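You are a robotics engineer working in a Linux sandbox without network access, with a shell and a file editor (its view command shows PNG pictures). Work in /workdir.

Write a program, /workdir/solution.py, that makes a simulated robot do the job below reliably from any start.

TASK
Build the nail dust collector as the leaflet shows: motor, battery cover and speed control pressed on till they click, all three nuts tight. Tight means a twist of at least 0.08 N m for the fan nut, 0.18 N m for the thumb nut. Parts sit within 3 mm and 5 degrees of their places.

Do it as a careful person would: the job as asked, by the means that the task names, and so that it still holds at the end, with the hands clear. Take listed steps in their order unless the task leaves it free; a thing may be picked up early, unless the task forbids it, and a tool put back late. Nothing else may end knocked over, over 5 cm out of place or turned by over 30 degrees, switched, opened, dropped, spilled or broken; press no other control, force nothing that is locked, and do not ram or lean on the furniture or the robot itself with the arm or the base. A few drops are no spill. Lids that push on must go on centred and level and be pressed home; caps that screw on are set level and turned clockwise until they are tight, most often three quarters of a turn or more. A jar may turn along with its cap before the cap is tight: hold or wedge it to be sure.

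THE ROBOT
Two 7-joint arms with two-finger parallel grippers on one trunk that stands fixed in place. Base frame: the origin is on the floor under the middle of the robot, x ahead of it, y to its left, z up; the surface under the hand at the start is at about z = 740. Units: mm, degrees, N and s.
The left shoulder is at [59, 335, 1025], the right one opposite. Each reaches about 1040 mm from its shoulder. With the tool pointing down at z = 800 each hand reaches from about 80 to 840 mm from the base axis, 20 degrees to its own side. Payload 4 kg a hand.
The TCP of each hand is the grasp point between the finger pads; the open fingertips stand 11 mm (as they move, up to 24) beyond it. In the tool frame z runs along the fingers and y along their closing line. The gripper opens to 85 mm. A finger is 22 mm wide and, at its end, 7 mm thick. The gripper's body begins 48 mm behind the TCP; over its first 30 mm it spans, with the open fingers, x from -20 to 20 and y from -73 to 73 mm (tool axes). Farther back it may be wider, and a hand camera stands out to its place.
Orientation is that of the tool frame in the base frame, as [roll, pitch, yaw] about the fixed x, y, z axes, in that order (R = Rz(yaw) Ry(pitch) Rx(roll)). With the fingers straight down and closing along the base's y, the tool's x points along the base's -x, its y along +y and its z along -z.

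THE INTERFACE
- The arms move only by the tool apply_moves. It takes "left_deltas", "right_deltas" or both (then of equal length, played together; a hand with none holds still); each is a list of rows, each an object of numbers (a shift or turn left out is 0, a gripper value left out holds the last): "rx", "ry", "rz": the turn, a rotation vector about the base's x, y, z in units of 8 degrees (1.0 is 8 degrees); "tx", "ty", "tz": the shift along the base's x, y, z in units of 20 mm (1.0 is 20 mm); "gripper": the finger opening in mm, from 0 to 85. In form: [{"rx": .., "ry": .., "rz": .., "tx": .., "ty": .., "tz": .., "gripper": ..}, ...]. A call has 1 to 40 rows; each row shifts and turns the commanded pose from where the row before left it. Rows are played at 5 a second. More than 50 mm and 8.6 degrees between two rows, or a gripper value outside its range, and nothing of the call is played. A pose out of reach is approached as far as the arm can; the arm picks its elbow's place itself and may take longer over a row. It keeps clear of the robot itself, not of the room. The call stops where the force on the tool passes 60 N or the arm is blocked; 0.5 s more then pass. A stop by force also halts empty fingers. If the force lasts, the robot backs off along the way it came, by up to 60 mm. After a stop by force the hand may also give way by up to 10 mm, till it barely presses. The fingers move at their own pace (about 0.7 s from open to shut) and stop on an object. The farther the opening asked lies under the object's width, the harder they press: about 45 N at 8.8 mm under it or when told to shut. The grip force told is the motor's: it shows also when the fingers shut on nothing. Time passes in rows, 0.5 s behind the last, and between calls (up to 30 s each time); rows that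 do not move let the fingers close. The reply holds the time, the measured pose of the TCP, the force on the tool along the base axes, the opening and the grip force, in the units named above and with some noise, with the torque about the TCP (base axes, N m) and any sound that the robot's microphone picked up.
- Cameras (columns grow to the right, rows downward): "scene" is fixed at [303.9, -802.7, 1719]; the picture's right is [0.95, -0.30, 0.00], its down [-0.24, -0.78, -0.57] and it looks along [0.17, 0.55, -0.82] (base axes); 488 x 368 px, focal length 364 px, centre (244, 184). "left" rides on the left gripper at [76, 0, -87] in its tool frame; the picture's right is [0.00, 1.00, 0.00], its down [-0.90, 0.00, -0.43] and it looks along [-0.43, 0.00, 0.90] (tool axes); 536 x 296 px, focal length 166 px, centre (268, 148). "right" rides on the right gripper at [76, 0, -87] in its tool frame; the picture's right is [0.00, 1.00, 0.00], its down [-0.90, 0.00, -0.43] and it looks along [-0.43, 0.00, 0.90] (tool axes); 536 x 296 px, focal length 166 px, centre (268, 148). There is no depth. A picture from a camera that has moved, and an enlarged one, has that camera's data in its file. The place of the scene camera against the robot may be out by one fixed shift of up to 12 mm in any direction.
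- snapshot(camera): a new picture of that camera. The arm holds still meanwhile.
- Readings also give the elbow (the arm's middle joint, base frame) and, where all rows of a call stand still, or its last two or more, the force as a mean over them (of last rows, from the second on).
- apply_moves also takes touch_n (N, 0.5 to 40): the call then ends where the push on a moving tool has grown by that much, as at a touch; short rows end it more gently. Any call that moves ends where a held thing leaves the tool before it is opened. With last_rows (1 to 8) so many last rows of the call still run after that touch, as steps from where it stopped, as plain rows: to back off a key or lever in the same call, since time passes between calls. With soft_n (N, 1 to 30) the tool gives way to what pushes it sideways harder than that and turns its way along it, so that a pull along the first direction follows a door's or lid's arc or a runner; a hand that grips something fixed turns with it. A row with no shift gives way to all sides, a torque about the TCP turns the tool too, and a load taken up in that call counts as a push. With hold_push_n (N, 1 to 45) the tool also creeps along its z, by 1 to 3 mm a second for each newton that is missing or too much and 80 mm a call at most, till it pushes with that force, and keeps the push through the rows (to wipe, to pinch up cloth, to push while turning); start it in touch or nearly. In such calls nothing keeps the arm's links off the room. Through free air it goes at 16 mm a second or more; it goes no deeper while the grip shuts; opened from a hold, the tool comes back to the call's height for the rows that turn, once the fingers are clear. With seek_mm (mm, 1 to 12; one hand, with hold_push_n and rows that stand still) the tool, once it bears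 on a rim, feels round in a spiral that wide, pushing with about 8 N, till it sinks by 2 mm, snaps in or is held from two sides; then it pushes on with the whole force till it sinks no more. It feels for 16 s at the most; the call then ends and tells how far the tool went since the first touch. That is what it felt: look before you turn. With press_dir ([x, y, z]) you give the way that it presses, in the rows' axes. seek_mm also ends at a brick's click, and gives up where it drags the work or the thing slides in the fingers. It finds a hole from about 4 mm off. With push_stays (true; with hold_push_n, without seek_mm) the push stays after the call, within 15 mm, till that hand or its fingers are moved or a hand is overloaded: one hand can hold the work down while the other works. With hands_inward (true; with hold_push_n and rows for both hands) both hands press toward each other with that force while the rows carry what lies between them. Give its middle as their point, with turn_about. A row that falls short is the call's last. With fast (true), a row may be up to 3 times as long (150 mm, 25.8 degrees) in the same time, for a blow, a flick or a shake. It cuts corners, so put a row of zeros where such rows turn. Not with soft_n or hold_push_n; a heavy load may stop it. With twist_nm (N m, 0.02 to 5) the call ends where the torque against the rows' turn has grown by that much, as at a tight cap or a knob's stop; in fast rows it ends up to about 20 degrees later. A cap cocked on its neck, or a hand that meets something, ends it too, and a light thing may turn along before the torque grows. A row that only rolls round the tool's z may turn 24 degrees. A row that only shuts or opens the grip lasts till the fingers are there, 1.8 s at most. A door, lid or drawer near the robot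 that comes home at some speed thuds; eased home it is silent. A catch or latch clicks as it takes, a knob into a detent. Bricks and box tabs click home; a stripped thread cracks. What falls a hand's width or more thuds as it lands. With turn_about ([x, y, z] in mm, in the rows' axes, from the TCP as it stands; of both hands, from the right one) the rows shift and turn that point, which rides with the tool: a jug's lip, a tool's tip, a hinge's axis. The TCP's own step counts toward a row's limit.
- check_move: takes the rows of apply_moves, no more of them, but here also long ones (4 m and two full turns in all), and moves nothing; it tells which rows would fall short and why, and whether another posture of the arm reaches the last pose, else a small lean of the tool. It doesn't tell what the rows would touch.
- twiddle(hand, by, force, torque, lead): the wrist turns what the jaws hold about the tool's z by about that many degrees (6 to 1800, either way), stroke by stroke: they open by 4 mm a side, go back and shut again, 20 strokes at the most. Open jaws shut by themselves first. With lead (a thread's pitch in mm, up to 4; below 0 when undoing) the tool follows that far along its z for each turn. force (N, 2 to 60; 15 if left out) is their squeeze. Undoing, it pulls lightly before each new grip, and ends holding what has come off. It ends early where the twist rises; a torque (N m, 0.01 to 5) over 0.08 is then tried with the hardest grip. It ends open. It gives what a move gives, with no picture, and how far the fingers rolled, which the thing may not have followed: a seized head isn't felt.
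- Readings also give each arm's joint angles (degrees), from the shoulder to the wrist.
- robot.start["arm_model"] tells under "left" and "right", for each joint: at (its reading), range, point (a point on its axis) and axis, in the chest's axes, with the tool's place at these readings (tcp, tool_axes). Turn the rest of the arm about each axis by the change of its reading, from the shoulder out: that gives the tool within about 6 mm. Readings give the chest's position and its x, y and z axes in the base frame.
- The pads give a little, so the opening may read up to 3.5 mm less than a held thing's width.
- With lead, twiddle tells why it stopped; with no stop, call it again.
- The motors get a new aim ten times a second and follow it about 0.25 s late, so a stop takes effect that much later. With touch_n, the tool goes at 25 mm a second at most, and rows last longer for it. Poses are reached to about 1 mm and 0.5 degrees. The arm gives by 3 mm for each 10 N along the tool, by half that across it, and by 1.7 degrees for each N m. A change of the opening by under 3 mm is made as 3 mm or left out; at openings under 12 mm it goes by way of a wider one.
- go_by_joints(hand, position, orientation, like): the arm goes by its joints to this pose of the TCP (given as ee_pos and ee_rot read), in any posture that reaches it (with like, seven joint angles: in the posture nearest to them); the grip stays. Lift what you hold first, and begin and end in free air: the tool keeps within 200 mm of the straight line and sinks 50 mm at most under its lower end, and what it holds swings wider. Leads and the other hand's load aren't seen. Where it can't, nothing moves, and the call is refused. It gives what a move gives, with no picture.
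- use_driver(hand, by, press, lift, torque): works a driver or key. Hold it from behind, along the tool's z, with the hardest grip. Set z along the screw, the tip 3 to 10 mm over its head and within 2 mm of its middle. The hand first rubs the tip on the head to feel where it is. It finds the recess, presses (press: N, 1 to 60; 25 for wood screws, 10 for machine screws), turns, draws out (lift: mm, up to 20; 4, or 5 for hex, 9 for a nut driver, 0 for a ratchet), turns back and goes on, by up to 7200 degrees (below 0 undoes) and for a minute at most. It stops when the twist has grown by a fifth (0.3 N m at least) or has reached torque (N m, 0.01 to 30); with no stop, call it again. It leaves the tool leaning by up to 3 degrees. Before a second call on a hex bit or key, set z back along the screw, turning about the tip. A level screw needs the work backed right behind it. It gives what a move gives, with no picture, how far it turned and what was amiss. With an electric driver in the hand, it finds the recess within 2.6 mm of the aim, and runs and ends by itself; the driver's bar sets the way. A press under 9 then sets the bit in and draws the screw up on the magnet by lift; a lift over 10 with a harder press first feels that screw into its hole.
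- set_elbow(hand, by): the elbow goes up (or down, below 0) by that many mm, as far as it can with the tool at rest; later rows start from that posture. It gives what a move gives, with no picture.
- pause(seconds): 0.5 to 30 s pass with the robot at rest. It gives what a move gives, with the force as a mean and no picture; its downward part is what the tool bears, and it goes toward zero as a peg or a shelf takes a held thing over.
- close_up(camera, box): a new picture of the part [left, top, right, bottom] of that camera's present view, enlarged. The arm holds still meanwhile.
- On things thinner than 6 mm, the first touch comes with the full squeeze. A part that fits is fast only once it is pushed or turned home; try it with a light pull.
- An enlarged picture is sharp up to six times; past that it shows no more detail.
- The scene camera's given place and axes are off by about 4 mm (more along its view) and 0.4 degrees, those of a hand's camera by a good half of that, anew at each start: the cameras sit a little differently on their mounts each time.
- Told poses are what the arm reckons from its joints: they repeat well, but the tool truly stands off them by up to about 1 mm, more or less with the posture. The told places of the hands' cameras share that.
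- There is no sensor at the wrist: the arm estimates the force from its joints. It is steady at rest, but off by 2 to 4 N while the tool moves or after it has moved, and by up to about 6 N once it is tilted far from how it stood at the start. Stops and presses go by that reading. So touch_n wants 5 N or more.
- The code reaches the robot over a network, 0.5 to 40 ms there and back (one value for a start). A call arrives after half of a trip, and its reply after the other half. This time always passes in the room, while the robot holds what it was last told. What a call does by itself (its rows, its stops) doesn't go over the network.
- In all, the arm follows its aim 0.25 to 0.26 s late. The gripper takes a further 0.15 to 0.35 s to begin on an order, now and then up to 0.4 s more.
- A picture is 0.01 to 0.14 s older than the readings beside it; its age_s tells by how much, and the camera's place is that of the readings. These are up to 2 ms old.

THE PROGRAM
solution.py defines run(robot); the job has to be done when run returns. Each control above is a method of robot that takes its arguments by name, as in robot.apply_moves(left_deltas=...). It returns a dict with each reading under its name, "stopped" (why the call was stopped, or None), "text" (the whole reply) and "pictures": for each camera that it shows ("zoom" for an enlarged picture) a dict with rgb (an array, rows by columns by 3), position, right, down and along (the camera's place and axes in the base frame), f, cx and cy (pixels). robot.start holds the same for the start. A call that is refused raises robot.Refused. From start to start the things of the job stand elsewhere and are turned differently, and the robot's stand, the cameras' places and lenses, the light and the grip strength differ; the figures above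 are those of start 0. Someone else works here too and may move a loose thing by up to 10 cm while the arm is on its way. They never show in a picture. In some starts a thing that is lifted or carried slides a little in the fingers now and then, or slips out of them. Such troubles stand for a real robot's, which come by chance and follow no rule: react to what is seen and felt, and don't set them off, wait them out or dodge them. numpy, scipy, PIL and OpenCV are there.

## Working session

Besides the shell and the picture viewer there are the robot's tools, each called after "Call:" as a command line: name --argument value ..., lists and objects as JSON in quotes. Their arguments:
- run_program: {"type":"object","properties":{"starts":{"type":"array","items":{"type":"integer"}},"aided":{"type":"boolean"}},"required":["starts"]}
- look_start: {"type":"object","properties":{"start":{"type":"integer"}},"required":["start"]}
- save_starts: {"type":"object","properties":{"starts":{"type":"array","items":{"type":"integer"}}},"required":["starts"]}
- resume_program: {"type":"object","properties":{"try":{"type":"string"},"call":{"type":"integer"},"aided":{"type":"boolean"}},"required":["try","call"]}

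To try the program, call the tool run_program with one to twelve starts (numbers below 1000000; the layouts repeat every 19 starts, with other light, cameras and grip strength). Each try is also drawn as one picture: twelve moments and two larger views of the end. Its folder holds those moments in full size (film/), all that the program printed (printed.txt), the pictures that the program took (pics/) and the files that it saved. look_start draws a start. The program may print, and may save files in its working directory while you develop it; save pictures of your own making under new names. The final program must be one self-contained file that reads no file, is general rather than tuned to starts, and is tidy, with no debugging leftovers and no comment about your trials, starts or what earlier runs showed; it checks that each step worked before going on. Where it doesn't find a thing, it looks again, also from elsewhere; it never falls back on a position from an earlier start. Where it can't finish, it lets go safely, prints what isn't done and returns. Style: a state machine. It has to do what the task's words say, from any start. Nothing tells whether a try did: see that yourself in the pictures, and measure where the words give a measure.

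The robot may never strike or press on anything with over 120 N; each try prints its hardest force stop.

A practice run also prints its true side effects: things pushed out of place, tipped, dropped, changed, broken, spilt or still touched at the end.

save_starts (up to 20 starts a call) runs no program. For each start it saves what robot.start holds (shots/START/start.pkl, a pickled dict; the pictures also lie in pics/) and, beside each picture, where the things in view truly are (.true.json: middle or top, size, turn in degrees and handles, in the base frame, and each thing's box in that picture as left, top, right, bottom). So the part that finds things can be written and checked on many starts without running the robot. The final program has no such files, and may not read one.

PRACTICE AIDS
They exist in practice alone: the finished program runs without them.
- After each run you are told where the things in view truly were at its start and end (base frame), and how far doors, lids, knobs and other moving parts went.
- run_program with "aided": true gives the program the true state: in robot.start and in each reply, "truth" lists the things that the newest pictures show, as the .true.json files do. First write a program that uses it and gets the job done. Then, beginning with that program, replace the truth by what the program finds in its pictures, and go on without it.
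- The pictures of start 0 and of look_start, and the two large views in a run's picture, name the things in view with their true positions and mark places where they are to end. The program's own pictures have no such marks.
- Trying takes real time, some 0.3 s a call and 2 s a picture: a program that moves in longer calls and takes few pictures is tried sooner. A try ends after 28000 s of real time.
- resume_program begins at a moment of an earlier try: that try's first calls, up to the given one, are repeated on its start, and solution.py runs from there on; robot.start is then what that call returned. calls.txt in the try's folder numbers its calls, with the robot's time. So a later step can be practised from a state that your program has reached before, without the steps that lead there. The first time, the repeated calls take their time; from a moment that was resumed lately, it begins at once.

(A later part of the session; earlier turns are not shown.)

```bash
cd /workdir && cat build.sh && wc -l src/*.py && cat src/a_geometry.py src/b_shapes.py
```

```text
#!/bin/bash
# build.sh dev|standin|final [extra python line]
cd /workdir/src
CORE="a_geometry.py b_shapes.py c_vision.py"
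[ -f c2_detect.py ] && [ $1 != standin ] && CORE="$CORE c2_detect.py"
CORE="$CORE d_arm.py e_plan.py f_job.py"
case $1 in
 final) cat $CORE > ../solution.py;;
 dev) cat $CORE dev_truth.py dev_shim.py dev_job.py > ../solution.py;;
 exp) cat $CORE dev_truth.py dev_shim.py dev_exp.py > ../solution.py;;
esac
[ -n "$2" ] && echo "$2" >> ../solution.py
cd ..; python3 -c "import ast;ast.parse(open('solution.py').read())" && python3 -c "import solution" && wc -l solution.py; python3 -m pyflakes solution.py 2>/dev/null
   189 src/a_core.py
   195 src/a_geometry.py
   355 src/b_shapes.py
   146 src/c2_detect.py
   210 src/c_vision.py
   173 src/d_arm.py
    79 src/dev_bot.py
    21 src/dev_exp.py
    75 src/dev_job.py
    24 src/dev_put.py
    50 src/dev_shim.py
    23 src/dev_standin.py
     7 src/dev_truth.py
   266 src/e_plan.py
   418 src/f_job.py
  2231 total
"""Builds the nail dust collector with two arms and their hand cameras.

Every thing on the table has a small solid model. The models are fitted to the
edges in the hand cameras' pictures, which tells where a part lies, how it sits
in the fingers and where the housing stands. A state machine takes the parts in
the leaflet's order through finding, grasping, placing, fastening and checking.
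Units are mm, degrees, N and N m, in the robot's base frame.
"""

import enum
import functools
import itertools
import math
from dataclasses import dataclass

import cv2
import numpy as np
from scipy.spatial import ConvexHull
from scipy.spatial.transform import Rotation

HANDS = ("left", "right")
UP = np.array([0.0, 0.0, 1.0])
TABLE = 740.0


# ----------------------------------------------------------------------------
# Geometry
# ----------------------------------------------------------------------------

def vec(*values):
    return np.array(values, float)


def norm(v):
    return float(np.linalg.norm(v))


def unit(v):
    return v / np.maximum(np.linalg.norm(v, axis=-1, keepdims=True), 1e-9)


def wrap(angle, period=360.0):
    """The equivalent angle nearest to zero."""
    return (angle + period / 2) % period - period / 2


def rot_z(degrees):
    c, s = math.cos(math.radians(degrees)), math.sin(math.radians(degrees))
    return np.array([[c, -s, 0.0], [s, c, 0.0], [0.0, 0.0, 1.0]])


def rot_y(degrees):
    c, s = math.cos(math.radians(degrees)), math.sin(math.radians(degrees))
    return np.array([[c, 0.0, s], [0.0, 1.0, 0.0], [-s, 0.0, c]])


def from_rotvec(degrees):
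    return Rotation.from_rotvec(degrees, degrees=True).as_matrix()


def to_rotvec(matrix):
    return Rotation.from_matrix(matrix).as_rotvec(degrees=True)


def orthonormal(matrix):
    """The rotation nearest to a matrix."""
    u, _, vt = np.linalg.svd(matrix)
    return u @ vt


def heading(v):
    return math.degrees(math.atan2(v[1], v[0]))


def tool_down(yaw, lean=0.0):
    """Tool axes with the camera on the side `yaw`; a lean lifts that side."""
    return rot_z(yaw) @ np.diag([1.0, -1.0, -1.0]) @ rot_y(lean)


class Pose:
    """A rigid transform."""

    def __init__(self, p=(0.0, 0.0, 0.0), R=None):
        self.p = np.array(p, float)
        self.R = np.eye(3) if R is None else np.array(R, float)

    def __matmul__(self, other):
        return Pose(self.p + self.R @ other.p, self.R @ other.R)

    def __call__(self, points):
        return np.asarray(points, float) @ self.R.T + self.p

    def inverse(self):
        return Pose(-self.R.T @ self.p, self.R.T)

    def shifted(self, by):
        return Pose(self.p + by, self.R)

    def raised(self, by):
        return self.shifted(UP * by)

    def at_height(self, z):
        return self.raised(z - self.p[2])

    @property
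    def yaw(self):
        return heading(self.R[:, 0])

    @property
    def tilt(self):
        return math.degrees(math.acos(np.clip(self.R[2, 2], -1, 1)))


def upright(x, y, z, yaw=0.0):
    return Pose((x, y, z), rot_z(yaw))


class Kinematics:
    """Closed-form postures of one arm, close enough to choose among them."""

    def __init__(self, start, hand):
        model = start["arm_model"][hand]
        points = np.array(model["point"], float)
        self.shoulder = vec(*points[0][:2], points[1][2]) + start["chest position"]
        self.upper = norm(points[3] - points[1])
        self.fore = norm(points[5] - points[3])
        self.hand = norm(np.array(model["tcp"]) - points[5])
        self.limits = np.array(model["range"], float)
        self.side = -float(np.sign(model["axis"][0][2]))

    def tool(self, q):
        """The tool's pose at these joint angles."""
        s = self.side
        upper = rot_z(-s * q[0]) @ rot_y(q[1]) @ rot_z(s * q[2])
        fore = upper @ rot_y(q[3])
        R = fore @ rot_z(s * q[4]) @ rot_y(q[5]) @ rot_z(s * q[6] + 180)
        return Pose(self.shoulder + upper[:, 2] * self.upper + fore[:, 2] * self.fore + R[:, 2] * self.hand, R)

    def postures(self, tool, third_joint=0.0):
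        """Elbow-up joint angles for this pose that keep off the joints' ends."""
        wrist = tool.p - self.hand * tool.R[:, 2] - self.shoulder
        cosine = (wrist @ wrist - self.upper ** 2 - self.fore ** 2) / (2 * self.upper * self.fore)
        elbow, s = math.degrees(math.acos(np.clip(cosine, -1, 1))), self.side
        if not 19 < elbow < self.limits[3, 1] - 1:
            return
        for swivel in s * third_joint + vec(0, 20, -20, 40, -40):
            v = rot_z(swivel) @ (vec(0, 0, self.upper) + rot_y(elbow) @ vec(0, 0, self.fore))
            ahead = wrist[0] ** 2 + wrist[1] ** 2 - v[1] ** 2
            if ahead <= 0:
                continue
            lift = heading((wrist[2], math.sqrt(ahead))) - heading((v[2], v[0]))
            swing = heading(wrist) - heading((math.sqrt(ahead), v[1]))
            m = (rot_z(swing) @ rot_y(lift) @ rot_z(swivel) @ rot_y(elbow)).T @ tool.R
            bend = math.degrees(math.acos(np.clip(m[2, 2], -1, 1)))
            twist, roll = heading(m[:, 2]), heading((-m[2, 0], m[2, 1])) - 180
            for flip in (0, 180):
                q = wrap(vec(-s * swing, lift, s * swivel, elbow, s * twist + flip,
                             -bend if flip else bend, s * roll + flip))
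                if abs(q[4]) < 125 and np.all(np.abs(q) < self.limits[:, 1] - (8, 8, 8, 0, 8, 4, 10)):
                    yield q

    def reaches(self, tool):
        return next(self.postures(tool), None) is not None

    def nearest(self, tool, q, third_joint=0.0):
        """The posture for this pose that takes the least wrist motion from q."""
        return min(self.postures(tool, third_joint), default=None,
                   key=lambda other: norm((other - q)[4:6]) + 3 * abs(other[2] - third_joint))

    def path(self, start, end, splits=3):
        """Postures up to `end` between which the tool keeps near a straight line."""
        tools = [self.tool(q) for q in np.linspace(start, end, 9)]
        points = np.array([tool.p for tool in tools])
        chord = np.linspace(points[0], points[-1], 25)
        stray = np.linalg.norm(points[:, None] - chord, axis=2).min(1).max()
        if splits and (stray > 90 or points[:, 2].min() < chord[:, 2].min() - 12):
            halfway, pose = (start + end) / 2, self.within_reach(Pose(chord[12], tools[4].R))
            middle = self.nearest(pose, halfway, halfway[2]) if pose else None
            if middle is not None:
                return self.path(start, middle, splits - 1) + self.path(middle, end, splits - 1)
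        return [end]

    def within_reach(self, tool, pivot=None):
        """The pose, leaned about the TCP or a pivot as far as it takes, or None."""
        pivot = tool.p if pivot is None else pivot
        axis = rot_z(self.azimuth(tool.p)) @ vec(0, -1, 0)
        for lean in sorted(range(48, -49, -4), key=abs):
            turn = from_rotvec(axis * lean)
            leaned = Pose(pivot + turn @ (tool.p - pivot), turn @ tool.R)
            if self.reaches(leaned):
                return leaned
        return None

    def azimuth(self, point):
        return heading(np.asarray(point)[:2] - self.shoulder[:2])


# ----------------------------------------------------------------------------
# Solid models
# ----------------------------------------------------------------------------

def spaced(a, b, spacing):
    """Evenly spaced points between a and b, the ends left out."""
    count = max(1, round(norm(b - a) / spacing))
    return a + (b - a) * ((np.arange(count) + 0.5) / count)[:, None]


def ring(radius, count, centre=(0.0, 0.0)):
    angles = np.arange(count) * 2 * np.pi / count
    return np.column_stack([np.cos(angles), np.sin(angles)]) * radius + centre


def rectangle(half_x, half_y, centre=(0.0, 0.0)):
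    return vec((1, 1), (-1, 1), (-1, -1), (1, -1)) * (half_x, half_y) + centre


def level(outline, z):
    return np.column_stack([outline, np.full(len(outline), z)])


class Shape:
    """Convex blocks, which collide and hide things, and the edges a camera sees.

    An edge point with a radius stands for the outline of a rounded surface,
    which lies that far beside it as seen from the camera.
    """

    def __init__(self, spacing=2.5):
        self.spacing = spacing
        self.blocks, self.opaque, self.opaque_corners = [], [], []
        self.cloud = np.zeros((0, 3))
        self.edges = np.zeros((0, 7))

    def block(self, *layers, opaque=True):
        """The convex solid through these outlines, given with their heights."""
        outlines = [level(outline, z) for outline, z in layers]
        corners = np.vstack(outlines)
        self.blocks.append(np.unique(ConvexHull(corners).equations.round(5), axis=0))
        if opaque:
            self.opaque.append(self.blocks[-1])
            self.opaque_corners.append(corners)
        rims = [pair for o in outlines for pair in zip(o, np.roll(o, 1, 0))]
        posts = [pair for a, b in zip(outlines, outlines[1:]) for pair in zip(a, b)]
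        between = [spaced(a, b, 8) for a, b in rims + posts if norm(b - a) > 8]
        self.cloud = np.vstack([self.cloud, corners, *between])
        return self

    def prism(self, outline, bottom, top, opaque=True):
        return self.block((outline, bottom), (outline, top), opaque=opaque)

    def _add_edges(self, points, tangents, radius):
        tangents = np.broadcast_to(tangents, points.shape)
        rows = np.column_stack([points, tangents, np.full(len(points), radius)])
        self.edges = np.vstack([self.edges, rows])
        return self

    def line(self, a, b, radius=0.0):
        a, b = vec(*a), vec(*b)
        for side in {radius, -radius}:
            self._add_edges(spaced(a, b, self.spacing), unit(b - a), side)
        return self

    def loop(self, outline, z, corner=1.0, radius=0.0):
        """The sides of a level polygon, short of its rounded corners."""
        points = level(outline, z)
        for a, b in zip(points, np.roll(points, -1, 0)):
            inset = unit(b - a) * corner
            self.line(a + inset, b - inset, radius)
        return self

    def circle(self, radius, z, centre=(0.0, 0.0)):
        count = max(14, round(2 * np.pi * radius / self.spacing))
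        tangents = level(ring(1, count), 0) @ rot_z(90).T
        return self._add_edges(level(ring(radius, count, centre), z), tangents, 0.0)

    def cylinder(self, radius, bottom, top, centre=(0.0, 0.0)):
        """A round block with the outlines of its sides."""
        self.prism(ring(radius, 16, centre), bottom, top)
        return self.line((*centre, bottom + 1), (*centre, top - 1), radius)

    def radius(self):
        return float(np.linalg.norm(self.cloud, axis=1).max())

    def distance(self, points):
        """How far the points are from the solid at least."""
        return np.min([(points @ b[:, :3].T + b[:, 3]).max(1) for b in self.blocks], 0)

    def hides(self, points, eye, grow):
        """Whether the solid, grown by that much, lies between points and eye."""
        hidden = np.zeros(len(points), bool)
        for planes in self.opaque:
            near = points @ planes[:, :3].T + planes[:, 3] - grow
            far = planes[:, :3] @ eye + planes[:, 3] - grow
            with np.errstate(divide="ignore", invalid="ignore"):
                crossing = near / (near - far)
            enter = np.where(near > 0, np.where(far > 0, 2.0, crossing), 0.0).max(1)
            leave = np.where((near <= 0) & (far > 0), crossing, 1.0).min(1)
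            hidden |= enter < leave
        return hidden


@dataclass(eq=False)
class Body:
    """A shape at a pose."""
    shape: Shape
    pose: Pose

    @property
    def cloud(self):
        return self.pose(self.shape.cloud)

    def could_hide(self, points, eye):
        rays, middle = points - eye, self.pose.p - eye
        along = np.clip(rays @ middle / np.sum(rays * rays, 1), 0, 1)
        return np.linalg.norm(rays * along[:, None] - middle, axis=1).min() < self.shape.radius + 2

    @property
    def bottom(self):
        return float(self.cloud[:, 2].min())

    @property
    def top(self):
        return float(self.cloud[:, 2].max())

    def hides(self, points, eye, grow):
        local = self.pose.inverse()
        return self.shape.hides(local(points), local(eye), grow)

    def gap(self, others, enough=25.0):
        """The least distance to these bodies, counted up to `enough`."""
        cloud, gap = self.cloud, enough
        for other in others:
            near = cloud[np.linalg.norm(cloud - other.pose.p, axis=1) < other.shape.radius + gap]
            if len(near):
                gap = min(gap, other.shape.distance(other.pose.inverse()(near)).min(),
                          self.shape.distance(self.pose.inverse()(other.cloud)).min())
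        return float(gap)


def fingertip(opening):
    """How far the fingertips stand beyond the TCP; they swing on a linkage."""
    sideways = 37.6 - (85 - opening) / 2
    return 11 + 13 * (math.sqrt(57.15 ** 2 - sideways ** 2) - 43.04) / 14.1


@functools.lru_cache(maxsize=None)
def hand_shape(opening):
    """The gripper with its camera and wrist, in the tool frame."""
    shape, tip, half = Shape(), fingertip(opening), opening / 2
    for side in (1, -1):
        def section(half_x, inner, outer):
            return rectangle(half_x, (outer - inner) / 2, (0, side * (half + (inner + outer) / 2)))
        shape.block((section(11, 0, 7), tip), (section(11, 0, 14), tip - 35))
        shape.block((section(14, 0, 14), tip - 35), (section(19, 0, 32), tip - 45),
                    (section(19, 0, 32), -48))
    shape.prism(rectangle(20, 61 + opening / 7), -78, -48)
    shape.prism(ring(46, 8), -310, -78)
    return shape.prism(rectangle(33, 28, (70, 0)), -130, -86, opaque=False)


def housing_shape():
    """Origin under the chamber's middle, x to the back, the deck toward -y."""
    shape = Shape(5.0)
    for side in (1, -1):
        shape.prism(rectangle(3.2, 86, (side * 71.8, 0)), 0, 83)
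        shape.prism(rectangle(75, 8.1, (0, side * 77.9)), 0, 83)
        shape.prism(ring(2.7, 6, (0, side * 78)), 83, 96.5).circle(2.2, 96.5, (0, side * 78))
        shape.prism(ring(3, 6, (-102, side * 50)), 52, 62.5).circle(2.8, 62.5, (-102, side * 50))
    shape.prism(rectangle(75, 86), 0, 6)
    shape.prism(rectangle(75, 35, (0, -121)), 0, 42)
    shape.prism(rectangle(25, 86, (-100, 0)), 0, 52)
    shape.prism(rectangle(37.3, 13.25, (24, -124)), 42, 48)
    shape.loop(rectangle(75, 86), 82.6, 8).loop(rectangle(68.6, 69.8), 82.6, 4)
    shape.line((-66, -156, 41.6), (66, -156, 41.6))
    shape.line((-125, -77, 51.6), (-125, 77, 51.6))
    for side in (1, -1):
        shape.line((side * 75, -147, 41.6), (side * 75, -94, 41.6))
        shape.line((-116, side * 86, 51.6), (-83, side * 86, 51.6))
    shape.loop(rectangle(37.3, 13.25, (24, -124)), 47.6, 3)
    for x in (0, 24, 48):
        shape.circle(9.4, 47.4, (x, -124))
    return shape


def motor_shape():
    shape = Shape().cylinder(18, 0, 18).cylinder(2.8, 18, 43)
    return shape.circle(18, 1).circle(17.4, 18).circle(13.9, 18).circle(2.8, 42.6)


def fan_shape():
    shape = Shape().cylinder(14.8, 0, 16.8)
    for blade in range(7):
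        corners = vec((22, 6.2, 7), (52.6, 14.3, 7.3), (52.9, -16.2, 0.9), (22, -8.7, 0.5))
        corners = corners @ rot_z(blade * 360 / 7).T
        shape.block((corners[:2, :2], 7.3), (corners[:2, :2], 6), (corners[2:, :2], 0), (corners[2:, :2], 1.3))
        for a, b in zip(corners, corners[1:]):
            shape.line(a, b)
    return shape.circle(14.8, 16.8).circle(4.3, 16.8)


def nut_shape(height, foot_radius):
    shape = Shape(2.0).cylinder(12.5, 0, height)
    return shape.circle(12.35, height).circle(3.5, height).circle(foot_radius, 0.2)


def battery_shape():
    return Shape().cylinder(9, 0, 64).circle(9, 63).circle(7, 63.9).circle(9, 0.9)


def box_shape(half_x, half_y, height):
    outline = rectangle(half_x, half_y)
    return Shape(3.0).prism(outline, 0, height).loop(outline, height, 4).loop(outline, 0, 4)


def knob_shape():
    return Shape(2.0).cylinder(12, 0, 16.4).circle(11.3, 16.4).circle(12, 0.2)


def filter_shape():
    frame, tab = rectangle(34, 67.5), rectangle(15.8, 3)
    shape = Shape(4.0).prism(frame, 0, 13.5).prism(tab, 13.5, 24.5)
    for side in (1, -1):
        shape.loop(rectangle(31, 30.7, (0, side * 33.7)), 13.5, 2)
    return shape.loop(frame, 13.5, 3).loop(frame, 0.2, 3).loop(tab, 24.5)


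def grille_shape():
    plate, tab = rectangle(86, 75), rectangle(15.8, 3)
    shape = Shape(4.0).prism(plate, 0, 2.9).prism(tab, 2.9, 15.2).loop(plate, 2.9, 8).loop(tab, 15.2)
    return shape.circle(3.4, 2.9, (78, 0)).circle(3.4, 2.9, (-78, 0))


def pad_shape():
    shape = Shape(3.0).block((rectangle(75, 22), 0), (rectangle(75, 22), 15),
                             (rectangle(72, 19), 25), (rectangle(63, 10), 31))
    shape.line((-62, 0, 15), (62, 0, 15), 22.2)
    for side in (1, -1):
        shape.line((side * 53, -10, 15), (side * 53, 10, 15), 22.2)
    return shape.loop(rectangle(75, 22), 1.5, 12)


def rack_shape():
    shape = box_shape(58, 20, 21.8)
    for x in (-38, 0, 38):
        shape.circle(10, 21.8, (x, 0))
    return shape


def leaflet_shape():
    """The slope of the leaflet's board, origin at the middle of its lower edge."""
    shape = Shape(6.0).block((rectangle(97, 210, (97, 0)), 0), (rectangle(5, 210, (189, 0)), 265))
    for side in (1, -1):
        shape.line((0, side * 210, 1), (62, side * 210, 90))
    return shape.line((0, -210, 1), (0, 210, 1))


@dataclass(eq=False)
class Kind:
    """A sort of thing, with its colours and the range of turns that have to be told apart.

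    The fingers close on its `width` along its y axis, `tips` above its foot.
    Where that cannot be done, a `stem` gives another width and height.
    """
    name: str
    shape: Shape
    colours: set
    turn: float = 180.0
    width: float = 0.0
    tips: float = 0.0
    stem: tuple = ()

    @property
    def round(self):
        return self.turn < 180

    @property
    def attitudes(self):
        """The ways in which it may rest on the table."""
        return (np.eye(3), rot_y(90)) if self in (MOTOR, BATTERY) else (np.eye(3),)

    @property
    def spins(self):
        """The turns about its axis in which it may be gripped or put in."""
        return range(0, 360, 15 if self.round else 180)


class Thing(Body):
    """A thing of some kind at a pose."""

    def __init__(self, kind, pose):
        super().__init__(kind.shape, pose)
        self.kind = kind

    def play(self, shift, turn):
        """The freedom of a thing that rests on a level surface."""
        if abs(self.pose.R[2, 2]) > 0.7:
            return shift, shift, 0, 0, 0, turn if self.kind.turn else 0
        standing = np.argmax(np.abs(self.pose.R[2]))
        return (*np.where(np.arange(3) == standing, 0, shift), *np.where(np.arange(3) == standing, turn, 0))


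HOUSING = Kind("housing", housing_shape(), {"grey"}, 360)
RACK = Kind("battery rack", rack_shape(), {"wood", "gold"})
LEAFLET = Kind("leaflet", leaflet_shape(), {"grey", "pink", "teal", "blue", "red", "gold"}, 50)
MOTOR = Kind("fan motor", motor_shape(), {"grey", "gold"}, 0, 36, 8, (5.6, 26))
FAN = Kind("fan wheel", fan_shape(), {"grey"}, 360 / 7, 30, 9)
FAN_NUT = Kind("fan nut", nut_shape(11, 12.5), {"red"}, 0, 25, 2.5)
BATTERY = Kind("battery", battery_shape(), {"blue"}, 0, 18, 51)
COVER = Kind("battery cover", box_shape(41, 17, 33), {"pink"}, 180, 34, 15)
KNOB = Kind("speed control", knob_shape(), {"grey"}, 0, 24, 4)
FILTER = Kind("filter", filter_shape(), {"teal"}, 180, 6, 15.5)
GRILLE = Kind("grille", grille_shape(), {"grey"}, 180, 6, 5)
THUMB_NUT = Kind("thumb nut", nut_shape(11.6, 11.7), {"gold", "wood"}, 0, 25, 2.5)
PAD = Kind("wrist pad", pad_shape(), {"pink"}, 180, 42, 24)


@dataclass(eq=False)
class Step:
    """One part's place in the housing.

    Above that place its foot meets what guides it at `entry` and comes to
    `rest`. There it is let go, pressed till it clicks or screwed down. A part
    that `sinks` is let go above its place, where the fingers cannot follow it.
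    """
    kind: Kind
    place: Pose
    entry: float
    rest: float = 0.0
    clicks: bool = False
    screws: bool = False
    sinks: bool = False


STEPS = (
    Step(MOTOR, upright(0, 0, 6), 6, 1.4, clicks=True),
    Step(FAN, upright(0, 0, 24), 26),
    Step(FAN_NUT, upright(0, 0, 41), 9, 6.5, screws=True),
    Step(BATTERY, upright(48, -124, 5), 43),
    Step(BATTERY, upright(24, -124, 5), 43),
    Step(BATTERY, upright(0, -124, 5), 43),
    Step(COVER, upright(24, -124, 42), 28, 5.5, clicks=True),
    Step(KNOB, upright(-47, -124, 42), 10, 1.3, clicks=True),
    Step(FILTER, upright(0, 34.7, 56, 90), 27),
    Step(FILTER, upright(0, -34.7, 56, 90), 27),
    Step(GRILLE, upright(0, 0, 83, 90), 14),
    Step(THUMB_NUT, upright(0, 78, 86), 11, 6.4, screws=True),
    Step(THUMB_NUT, upright(0, -78, 86), 11, 6.4, screws=True),
    Step(PAD, upright(-102, 0, 52, 90), 12, 12, sinks=True),
)
```

```bash
cd /workdir && cat src/d_arm.py
```

```text
# ----------------------------------------------------------------------------
# One arm
# ----------------------------------------------------------------------------

class Trouble(Exception):
    """Something did not go as planned; the step has to be taken up anew."""


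class Slipped(Trouble):
    """The part has left the fingers."""


STILL = {"tx": 0.0}


class Ear:
    """Follows by their sounds whether the catches hold."""

    def __init__(self):
        self.latched = True

    def listen(self, text):
        for row in text.splitlines():
            for word in row.replace(",", " ").split() if row.startswith("heard:") else ():
                self.latched = {"snap": True, "pop": False}.get(word, self.latched)


class Arm:
    """Moves one arm and keeps its readings and its commanded pose."""

    def __init__(self, robot, name, ear):
        self.robot, self.name, self.ear = robot, name, ear
        self.kinematics = Kinematics(robot.start, name)
        self.lens = Lens()
        self.held_width = None
        self.settled = True
        self._read(robot.start)
        self.command = self.pose

    def _read(self, reply):
        def reading(key):
            return reply[f"{self.name}_{key}"]
        self.pose = Pose(reading("ee_pos"), Rotation.from_euler("xyz", reading("ee_rot"), True).as_matrix())
        self.joints = vec(*reading("joint angles"))
        self.force = float(reading("ft_force")[2])
        self.opening = float(reading("width"))
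        self.stopped = str(reply.get("stopped") or "")
        self.text = reply["text"]
        self.ear.listen(self.text)

    def _call(self, control, goal, **arguments):
        try:
            self._read(control(**arguments))
        except self.robot.Refused as refusal:
            raise Trouble(f"a move was refused: {refusal}") from refusal
        self.settled = False
        fell_short = "out of reach" in self.text
        self.command = self.pose if self.stopped or fell_short else goal
        if self.held_width and ("left the tool" in self.stopped or self.opening < self.held_width - 3):
            self.held_width = None
            raise Slipped("the part slipped out of the fingers")
        if "limit" in self.stopped or "blocked" in self.stopped:
            raise Trouble("the hand ran into something")
        if fell_short and norm(self.pose.p - goal.p) > 3:
            raise Trouble("a pose was out of reach")

    def _play(self, rows, goal, **options):
        self._call(self.robot.apply_moves, goal, **{f"{self.name}_deltas": rows}, **options)

    def line(self, goal, step=35.0, opening=None, touch=None):
        """A straight move of `step` mm a row; True if it ended at a touch."""
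        start = self.command
        shift, turn = goal.p - start.p, to_rotvec(goal.R @ start.R.T)
        count = int(np.clip(math.ceil(max(norm(shift) / step, norm(turn) / 6)), 1, 40))
        row = dict(zip(("tx", "ty", "tz", "rx", "ry", "rz"),
                       map(float, [*(shift / count / 20), *(turn / count / 8)])))
        if opening is not None:
            row["gripper"] = float(opening)
        self._play([row] * count, goal, **({"touch_n": touch} if touch else {}))
        if "on the row's line" in self.text:
            part = float((self.pose.p - start.p) @ shift / max(shift @ shift, 1e-9))
            self.command = Pose(start.p + shift * part, from_rotvec(turn * part) @ start.R)
        return bool(self.stopped)

    def creep(self, goal):
        """A short, slow way down that also takes out what the hand stands off its commanded pose."""
        aside = (self.command.p - self.pose.p) * vec(1, 1, 0)
        self.line(Pose(goal.p + aside, goal.R @ self.pose.R.T @ self.command.R), step=4)

    def jump(self, goal):
        """Goes through free air by the joints to the goal, leaning if it has to."""
        goal = self.kinematics.within_reach(goal)
        if goal is None:
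            raise Trouble("a pose was out of reach")
        *between, last = self.kinematics.path(self.joints, self.kinematics.nearest(goal, self.joints))
        for tool, q in [(self.kinematics.tool(q), q) for q in between] + [(goal, last)]:
            angles = Rotation.from_matrix(tool.R).as_euler("xyz", True)
            self._call(self.robot.go_by_joints, tool, hand=self.name, position=tool.p.tolist(),
                       orientation=angles.tolist(), like=q.tolist())

    def glide(self, goal):
        """Goes straight through free air to the goal, leaning if it has to."""
        self.line(self.kinematics.within_reach(goal) or goal, step=25)

    def rise(self, height):
        """Goes straight up to at least that height."""
        if self.command.p[2] < height - 2:
            self.glide(self.command.at_height(height))

    def grip(self, opening):
        self.held_width = None
        self._play([{"gripper": float(np.clip(opening, 0, 85))}, STILL], self.command)

    def hold(self, width):
        """Shuts the fingers firmly on a thing of that width."""
        self.grip(width - 10)
        if not max(width - 4.5, 2.5) < self.opening < width + 2.5:
            raise Trouble("the fingers did not close on the part")
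        self.held_width = self.opening

    def let_go(self, opening):
        """Takes the load off the hand where it stands and opens the fingers."""
        self.held_width = None
        self.line(self.command.at_height(self.pose.p[2]))
        self.grip(opening)

    def push(self, force, rows=7):
        """Bears down with that force for a while."""
        self._play([STILL] * rows, self.command, hold_push_n=force)
        self.command = self.command.at_height(self.pose.p[2] - 0.5 * max(self.force, 0.0))

    def roll(self, degrees, sink=0.0, step=24.0, twist=None):
        """Turns clockwise while sinking by that much; returns how far it turned."""
        start, count = self.command, math.ceil(abs(degrees) / step)
        row = {"rz": -degrees / count / 8, "tz": -sink / count / 20}
        goal = Pose(start.p - UP * sink, rot_z(-degrees) @ start.R)
        self._play([row] * count, goal, **({"twist_nm": twist} if twist else {}))
        if not self.stopped:
            return degrees
        return degrees / 2 + wrap(start.yaw - self.pose.yaw - degrees / 2)

    def settle(self):
        """Lets the arm come to rest."""
        if not self.settled:
            self._play([STILL] * 3, self.command)
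            self.settled = True

    def picture(self, box):
        self.settle()
        reply = self.robot.close_up(camera=self.name, box=[float(v) for v in box])
        self.ear.listen(reply["text"])
        return reply["pictures"]["zoom"]

    def look(self, points, margin=6.0):
        """An enlarged view of these points and that much around them."""
        self.settle()
        local = (self.pose @ CAMERA).inverse()(points)
        depth = np.maximum(local[:, 2:], 20.0)
        pixels = np.clip(CAMERA_SIZE / 2 + CAMERA_F * local[:, :2] / depth, 0, CAMERA_SIZE)
        low, high = pixels.min(0), pixels.max(0)
        share = ((high - low + 2 * margin * CAMERA_F / np.median(depth)) / CAMERA_SIZE).max()
        half = CAMERA_SIZE * np.clip(share, 1 / 6, 1) / 2
        middle = np.clip((low + high) / 2, half, CAMERA_SIZE - half)
        picture = self.picture([*(middle - half), *(middle + half)])
        return View(picture, self.lens, self.pose.p, self.opening)

    def overview(self):
        """A sharp view of all that lies beyond the fingers, put together from four."""
        tiles = [[self.picture([x, y, x + 180, y + 99]) for x in (88, 268)] for y in (0, 99)]
        whole = dict(tiles[0][0], rgb=np.vstack([np.hstack([t["rgb"] for t in row]) for row in tiles]))
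        return View(whole, self.lens, self.pose.p, self.opening)
```

```bash
cd /workdir && cat src/f_job.py
```

```text
# ----------------------------------------------------------------------------
# The job
# ----------------------------------------------------------------------------

State = enum.Enum("State", "SURVEY CALIBRATE PLAN SIGHT APPROACH GRASP CARRY SET_DOWN INSERT "
                           "PRESS SCREW RELEASE TAMP CHECK RECOVER FINISH END")

ABOVE_ALL = TABLE + 132
SURVEY_HEIGHT = TABLE + 430
STATIONS = ((420, 250), (730, 200), (730, -400), (420, -400))
MORE_STATIONS = ((600, -620), (330, -80), (760, -100), (600, 420), (840, -420), (300, -600), (840, 200))
MOST_TRIES = 24


def ring_search():
    """Level offsets to try, from the middle outward."""
    return [np.zeros(3), *level(np.vstack([ring(0.9, 6), ring(1.8, 10)]), 0)]


class Job:
    """The state machine; each state is a method that returns the next state."""

    def __init__(self, robot):
        self.ear = Ear()
        self.arms = [Arm(robot, name, self.ear) for name in HANDS]
        self.world = World()
        self.views = []
        self.move = None
        self.first_seat = None
        self.tries = 0
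        self.reason = "too many tries"

    def run(self):
        state = State.SURVEY
        while state is not State.END and self.tries < MOST_TRIES + 12:
            try:
                state = getattr(self, state.name.lower())()
            except Trouble as trouble:
                print(f"{state.name.lower()}: {trouble}")
                self.tries += 1
                self.reason, state = str(trouble), State.RECOVER
        left = [step.kind.name for step in STEPS[self.world.done:]]
        print(f"Not done: {', '.join(left)} ({self.reason})." if left else "The dust collector is built.")

    # Moving about ------------------------------------------------------------

    def held(self):
        """The part in the hand, brought to its present pose, or None."""
        if not self.arm.held_width:
            return None
        self.move.part.pose = self.arm.pose @ self.move.grasp.inverse()
        return self.move.part

    def goal(self):
        """Where the part of the present move is to go."""
        return self.world.housing.pose @ self.move.goal if self.move.final else self.move.goal

    def travel(self, arm, goal):
        """Takes a hand to above the goal: over all things, and round the leaflet."""
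        hang = max(25.0, norm(self.move.grasp.p)) if arm.held_width else 25.0
        over = goal.at_height(max(goal.p[2], ABOVE_ALL + hang))
        leaflet = self.world.first(LEAFLET)
        front = leaflet.pose.p[0] - 10 if leaflet else math.inf

        def in_front(pose):
            beyond = pose.p[0] - front - max(pose.p[2] - ABOVE_ALL - hang, 0)
            return pose.shifted(vec(-beyond, 0, 0)) if beyond > 5 else pose

        arm.rise(ABOVE_ALL + hang)
        if in_front(arm.command) is not arm.command:
            arm.glide(in_front(arm.command))
        arm.jump(in_front(over))
        if in_front(over) is not over:
            arm.glide(over)

    def park(self, arm):
        berth = Pose((300, math.copysign(480, arm.kinematics.shoulder[1]), TABLE + 260), tool_down(0))
        if norm(arm.command.p - berth.p) > 20:
            self.travel(arm, berth)

    def employ(self, arm):
        """Makes way for this arm."""
        for other in self.arms:
            if other is not arm:
                self.park(other)
        self.arm = arm

    def put_back(self):
        """Changes the present move to one that sets the part down on a free spot."""
        move = self.move
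        attitude = upright(0, 0, TABLE) if move.final else Pose(UP * move.goal.p[2], move.goal.R)
        instead = plan_set_down(self.world, self.arm, self.held(), [(0.0, move.grasp)], attitude, lambda pose: 0.0)
        if instead is None:
            raise Trouble(f"there was no room to set the {move.part.kind.name} down")
        self.move = instead
        return State.CARRY

    def press_home(self):
        """Bears down ever harder till the catch takes."""
        arm = self.arm
        for force in (20, 32, 45):
            if not self.ear.latched:
                arm.push(force)
        for _ in range(4):
            if not self.ear.latched and arm.force < 52:
                arm.line(arm.command.raised(-1.5))
                arm.settle()
        arm.push(3)
        if not self.ear.latched:
            raise Trouble(f"there was no click under the {self.world.step.kind.name}")

    # Looking -----------------------------------------------------------------

    def view_from(self, spot):
        """Takes a view of the table from high above a spot, by the nearer hand."""
        self.employ(min(self.arms, key=lambda arm: norm(arm.kinematics.shoulder[:2] - spot)))
        R = tool_down(0, 11)
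        self.travel(self.arm, Pose(vec(*spot, SURVEY_HEIGHT) - R @ CAMERA.p, R))
        self.views.append(self.arm.overview())
        if self.world.calibrated:
            self.world.review(self.views[-1])

    def look_round(self, point):
        """Takes stock of what lies about a point under the hand."""
        view = self.arm.look(level(ring(170, 8, point[:2]), TABLE))
        self.world.review(view, self.held())
        self.world.discover([view], SURE)

    def locate(self, thing, shift, turn):
        """Fits a thing that should be under the hand, within that shift and turn of its pose."""
        view = self.arm.look(thing.cloud, shift + 4)
        self.held()
        return fit([view], thing, self.world.things(but=thing), thing.play(shift, turn))

    def locate_housing(self):
        """Makes sure of the housing's pose from above it."""
        housing = self.world.housing
        found = self.locate(housing, 8, 3)
        if found.support > 0.5 and (found.seen > 0.3 or norm(found.pose.p - housing.pose.p) > 2.5):
            housing.pose = found.pose
        elif found.support <= 0.5 and found.seen > 0.15:
            self.world.lose(housing)
            raise Trouble("the housing was not where it had been")

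    def seat_in_hand(self):
        """The pose in the tool frame at which the held part is seen."""
        self.arm.settle()
        part, tool = self.held(), self.arm.pose
        view = self.arm.look(part.cloud[np.linalg.norm(part.cloud - tool.p, axis=1) < 95], 10)
        return tool.inverse() @ fit([view], part, [], (6, 0.6, 6, 0, 12, 0), tool).pose

    def has_slid(self):
        """Whether the part sits otherwise in the fingers than at first; the grasp is then corrected."""
        seat, grasp = self.seat_in_hand(), self.move.grasp
        slide = seat @ self.first_seat.inverse()
        if norm(slide.p) < 3 and norm(to_rotvec(slide.R)) < 5:
            return False
        corrected = grasp @ slide.inverse()
        grasp.p, grasp.R, self.first_seat = corrected.p, corrected.R, seat
        return True

    # States ------------------------------------------------------------------

    def survey(self):
        """Looks for what is lacking: where it was last, then all over the table."""
        world, self.views = self.world, []
        needed = (HOUSING, world.step.kind) if world.calibrated else (HOUSING,)
        if world.calibrated and world.lost_at is not None:
            self.view_from(world.lost_at[:2])
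            world.discover(self.views, SURE)
            if not world.lacking():
                return State.PLAN
        for spots in [STATIONS] + [[spot] for spot in MORE_STATIONS]:
            for spot in spots:
                self.view_from(spot)
            world.discover(self.views, SURE)
            world.discover(self.views, LIKELY)
            world.lost_at = None
            if all(map(world.first, needed)):
                return State.PLAN if world.calibrated else State.CALIBRATE
        kind = next(kind for kind in needed if not world.first(kind))
        world.known, world.missed = [], []
        self.tries += MOST_TRIES // 2
        raise Trouble(f"the {kind.name} was not found")

    def calibrate(self):
        """Each hand looks at the housing from three sides to learn how its camera sits."""
        world, housing = self.world, self.world.housing
        centre = housing.pose(vec(-25, -35, 40))
        for arm in sorted(self.arms, key=lambda arm: arm is not self.arm):
            self.employ(arm)
            views, arm.lens.mount = [], CAMERA
            for turn in (-120, 0, 120):
                R = tool_down(arm.kinematics.azimuth(centre) + turn)
                tool = Pose(centre + UP * 150 - 15 * R[:, 0], R)
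                self.travel(arm, arm.kinematics.within_reach(tool, centre) or tool)
                views.append(arm.look(housing.cloud, 16))
            found = calibrate(views, housing, world.things(but=housing))
            if found.support < 0.55:
                arm.lens.mount = CAMERA
                world.lose(housing)
                raise Trouble("the housing looked different from different sides")
            housing.pose = found.pose
        world.calibrated = True
        world.discover(self.views, SURE)
        world.area = ConvexHull(np.vstack([t.cloud[:, :2] for t in world.known if t.kind is not LEAFLET]))
        world.discover(self.views, LIKELY)
        return State.PLAN

    def plan(self):
        """Chooses the next move for the present step."""
        world, self.move = self.world, None
        self.tries += 1
        if world.done == len(STEPS) or self.tries > MOST_TRIES:
            return State.FINISH
        if world.lost_at is not None or not (world.calibrated and world.housing and world.first(world.step.kind)):
            return State.SURVEY
        self.move = plan_move(world, self.arms, self.arm)
        if self.move is None:
            world.lose(world.first(world.step.kind))
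            raise Trouble(f"there was no room to take the {world.step.kind.name}")
        self.employ(self.move.arm)
        blocks_view = self.move.final and self.move.part.shape.radius > 60
        return State.SIGHT if blocks_view else State.APPROACH

    def sight(self):
        """Looks at the place before a part that would hide it is in the hand."""
        self.travel(self.arm, self.goal() @ self.move.grasp)
        self.locate_housing()
        return State.APPROACH

    def approach(self):
        """Goes over the part and makes sure that it and its neighbours are still there."""
        part, before = self.move.part, set(self.world.known)
        self.travel(self.arm, part.pose @ self.move.grasp)
        self.look_round(part.pose.p)
        return State.GRASP if set(self.world.known) == before else State.PLAN

    def grasp(self):
        """Looks closely at the part and at what stands near the fingers' way, and takes it."""
        world, arm, part, grasp = self.world, self.arm, self.move.part, self.move.grasp
        hand = Body(hand_shape(grasp.opening), part.pose @ grasp)
        clear = part.top + 8 - hand.bottom
        arm.line(hand.pose.raised(clear + 15), step=25, opening=grasp.opening)
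        for thing in [t for t in world.loose if t is not part and hand.gap([t]) < 8] + [part]:
            found = self.locate(thing, 6, 7)
            if found.support > 0.35:
                thing.pose = found.pose
            elif thing is part:
                world.lose(part)
                raise Trouble(f"the {part.kind.name} was not where it had been seen")
        tool = part.pose @ grasp
        if room_for(arm, tool, grasp.opening, world.things(but=part)) < 0.5:
            return State.PLAN
        arm.line(tool.raised(clear), step=10)
        if arm.line(tool, step=5, touch=9):
            raise Trouble("the open fingers met something")
        arm.hold(grasp.width)
        grasp.p = grasp(tool.inverse()(arm.pose.p) * vec(1, 0, 1))
        self.first_seat = self.seat_in_hand()
        arm.line(arm.command.raised(clear), step=12)
        return State.CARRY

    def carry(self):
        """Takes the part to above its goal; a nut arrives wound back for its first stroke."""
        world, arm, move = self.world, self.arm, self.move
        wind = STROKE / 2 if move.final and world.step.screws else 0.0
        self.travel(arm, self.goal() @ upright(0, 0, 0, -wind) @ move.grasp)
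        if wind:
            arm.roll(-wind)
        if move.final:
            self.locate_housing()
            return State.INSERT
        self.look_round(move.goal.p)
        hand = Body(hand_shape(move.grasp.opening), move.goal @ move.grasp)
        if min(body.gap(world.things(but=move.part)) for body in (hand, Body(move.part.shape, move.goal))) < 2:
            raise Trouble("the spot on the table was taken")
        return State.SET_DOWN

    def set_down(self):
        """Stands the part on the table by feel and lets go of it."""
        arm, move = self.arm, self.move
        arm.line((move.goal @ move.grasp).raised(70), step=25)
        arm.line((move.goal @ move.grasp).raised(22), step=15)
        self.has_slid()
        tool = move.goal @ move.grasp
        arm.creep(tool.raised(10))
        arm.line(arm.command.raised(-18), step=2, touch=6)
        if abs(arm.pose.p[2] - tool.p[2]) > 6:
            raise Trouble("the part did not come down on the table")
        arm.let_go(move.grasp.opening)
        move.part.pose = move.goal
        arm.line(arm.command.raised(70), step=12)
        return State.PLAN

    def insert(self):
        """Lowers the part till it bears; where that is on a rim, it tries again beside."""
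        arm, step = self.arm, self.world.step
        seat = self.goal() @ self.move.grasp
        arm.line(seat.raised(step.entry + 12), step=20)
        if self.has_slid():
            print(f"the {step.kind.name} has slid in the fingers")
            return self.put_back()
        self.ear.latched &= not step.clicks
        for offset in ring_search():
            tool = seat.shifted(offset)
            arm.creep(tool.raised(step.entry + 7))
            arm.creep(tool.raised(step.entry + 3))
            if step.sinks:
                arm.line(arm.command.raised(-3), step=2, touch=6)
                return State.RELEASE
            if not arm.line(arm.command.at_height(tool.p[2] + step.rest - 7), step=2.5, touch=7):
                raise Trouble("the part met nothing where it should rest")
            if step.rest + 3 < arm.pose.p[2] - seat.p[2] < step.entry - 4:
                arm.push(14)
            if arm.pose.p[2] - seat.p[2] < step.rest + min(3, (step.entry - step.rest) / 2):
                return State.PRESS if step.clicks else State.SCREW if step.screws else State.RELEASE
            arm.line(arm.command.at_height(tool.p[2] + step.entry + 11), step=10)
        raise Trouble(f"the {step.kind.name} did not go in")

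    def press(self):
        self.press_home()
        return State.RELEASE

    def screw(self):
        """Turns the nut stroke by stroke till its twist has stopped the hand twice running."""
        arm, step, width = self.arm, self.world.step, self.move.grasp.width
        start, turned, stops = arm.command.at_height(arm.pose.p[2]), 0.0, 0

        def height():
            return start.p[2] - min(turned / 360, step.rest)

        while turned < (step.rest + 3) * 360:
            brisk = turned < (step.rest - 2.3) * 360
            arm.line(start.at_height(height() - 1.5))
            went = arm.roll(STROKE, STROKE / 360, *((24, 0.45) if brisk else (8, 0.28)))
            turned += went
            stops = 0 if not arm.stopped else stops + 1 if went < 40 else 1
            if stops >= (2 if turned > (step.rest - 1.2) * 360 else 4):
                return State.RELEASE
            arm.let_go(width + 8)
            arm.roll(-went, arm.command.p[2] - height())
            arm.line(start.at_height(height()))
            arm.hold(width)
            if not self.ear.latched:
                self.press_home()
        raise Trouble(f"the {step.kind.name} did not get tight")

    def release(self):
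        """Lets go of the part in its place and draws the fingers off it."""
        arm, step, part = self.arm, self.world.step, self.move.part
        if arm.force > 9:
            arm.push(3)
        arm.let_go(self.move.grasp.opening - 6 * (not step.sinks))
        part.pose = self.goal()
        arm.line(arm.command.at_height(part.top + 40), step=10)
        return State.TAMP if step.sinks or not self.ear.latched else State.CHECK

    def tamp(self):
        """Presses on the part with shut fingers till it is down and latched."""
        arm = self.arm
        top = self.move.part.top + fingertip(0)
        arm.grip(0)
        arm.line(arm.command.at_height(top - 6), step=2.5, touch=6)
        if not self.ear.latched:
            self.press_home()
        elif arm.pose.p[2] > top + 2:
            arm.push(15)
        high = arm.pose.p[2] - top
        arm.line(arm.command.at_height(top + 25), step=10)
        arm.grip(60)
        if high > 3:
            raise Trouble(f"the {self.world.step.kind.name} did not go down")
        return State.CHECK

    def check(self):
        """Looks whether the part sits in its place."""
        world, part = self.world, self.move.part
        self.arm.rise(ABOVE_ALL + 25)
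        self.locate_housing()
        part.pose = self.goal()
        found = self.locate(part, 5, 8)
        if found.support < 0.3:
            raise Trouble(f"the {part.kind.name} was not seen in its place")
        print(f"the {part.kind.name} is in")
        world.known.remove(part)
        world.done += 1
        self.tries = 0
        return State.PLAN

    def recover(self):
        """Gets the hand clear after a trouble, and puts back what it still holds."""
        arm, move = self.arm, self.move
        if arm.held_width and self.tries > MOST_TRIES + 6:
            arm.line(arm.command.at_height(TABLE), step=5, touch=6)
            arm.let_go(move.grasp.opening)
        if arm.held_width and arm.pose.p[2] < ABOVE_ALL and arm.line(arm.command.raised(45), step=5, touch=10):
            arm.let_go(move.grasp.opening - 6)
        if arm.held_width:
            return self.put_back()
        if move:
            self.move = None
            self.world.lose(move.part)
            arm.grip(max(arm.opening, move.grasp.opening - 6))
        arm.rise(ABOVE_ALL + 25)
        return State.PLAN

    def finish(self):
        for arm in self.arms:
            self.park(arm)
        return State.END


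def run(robot):
    Job(robot).run()
```

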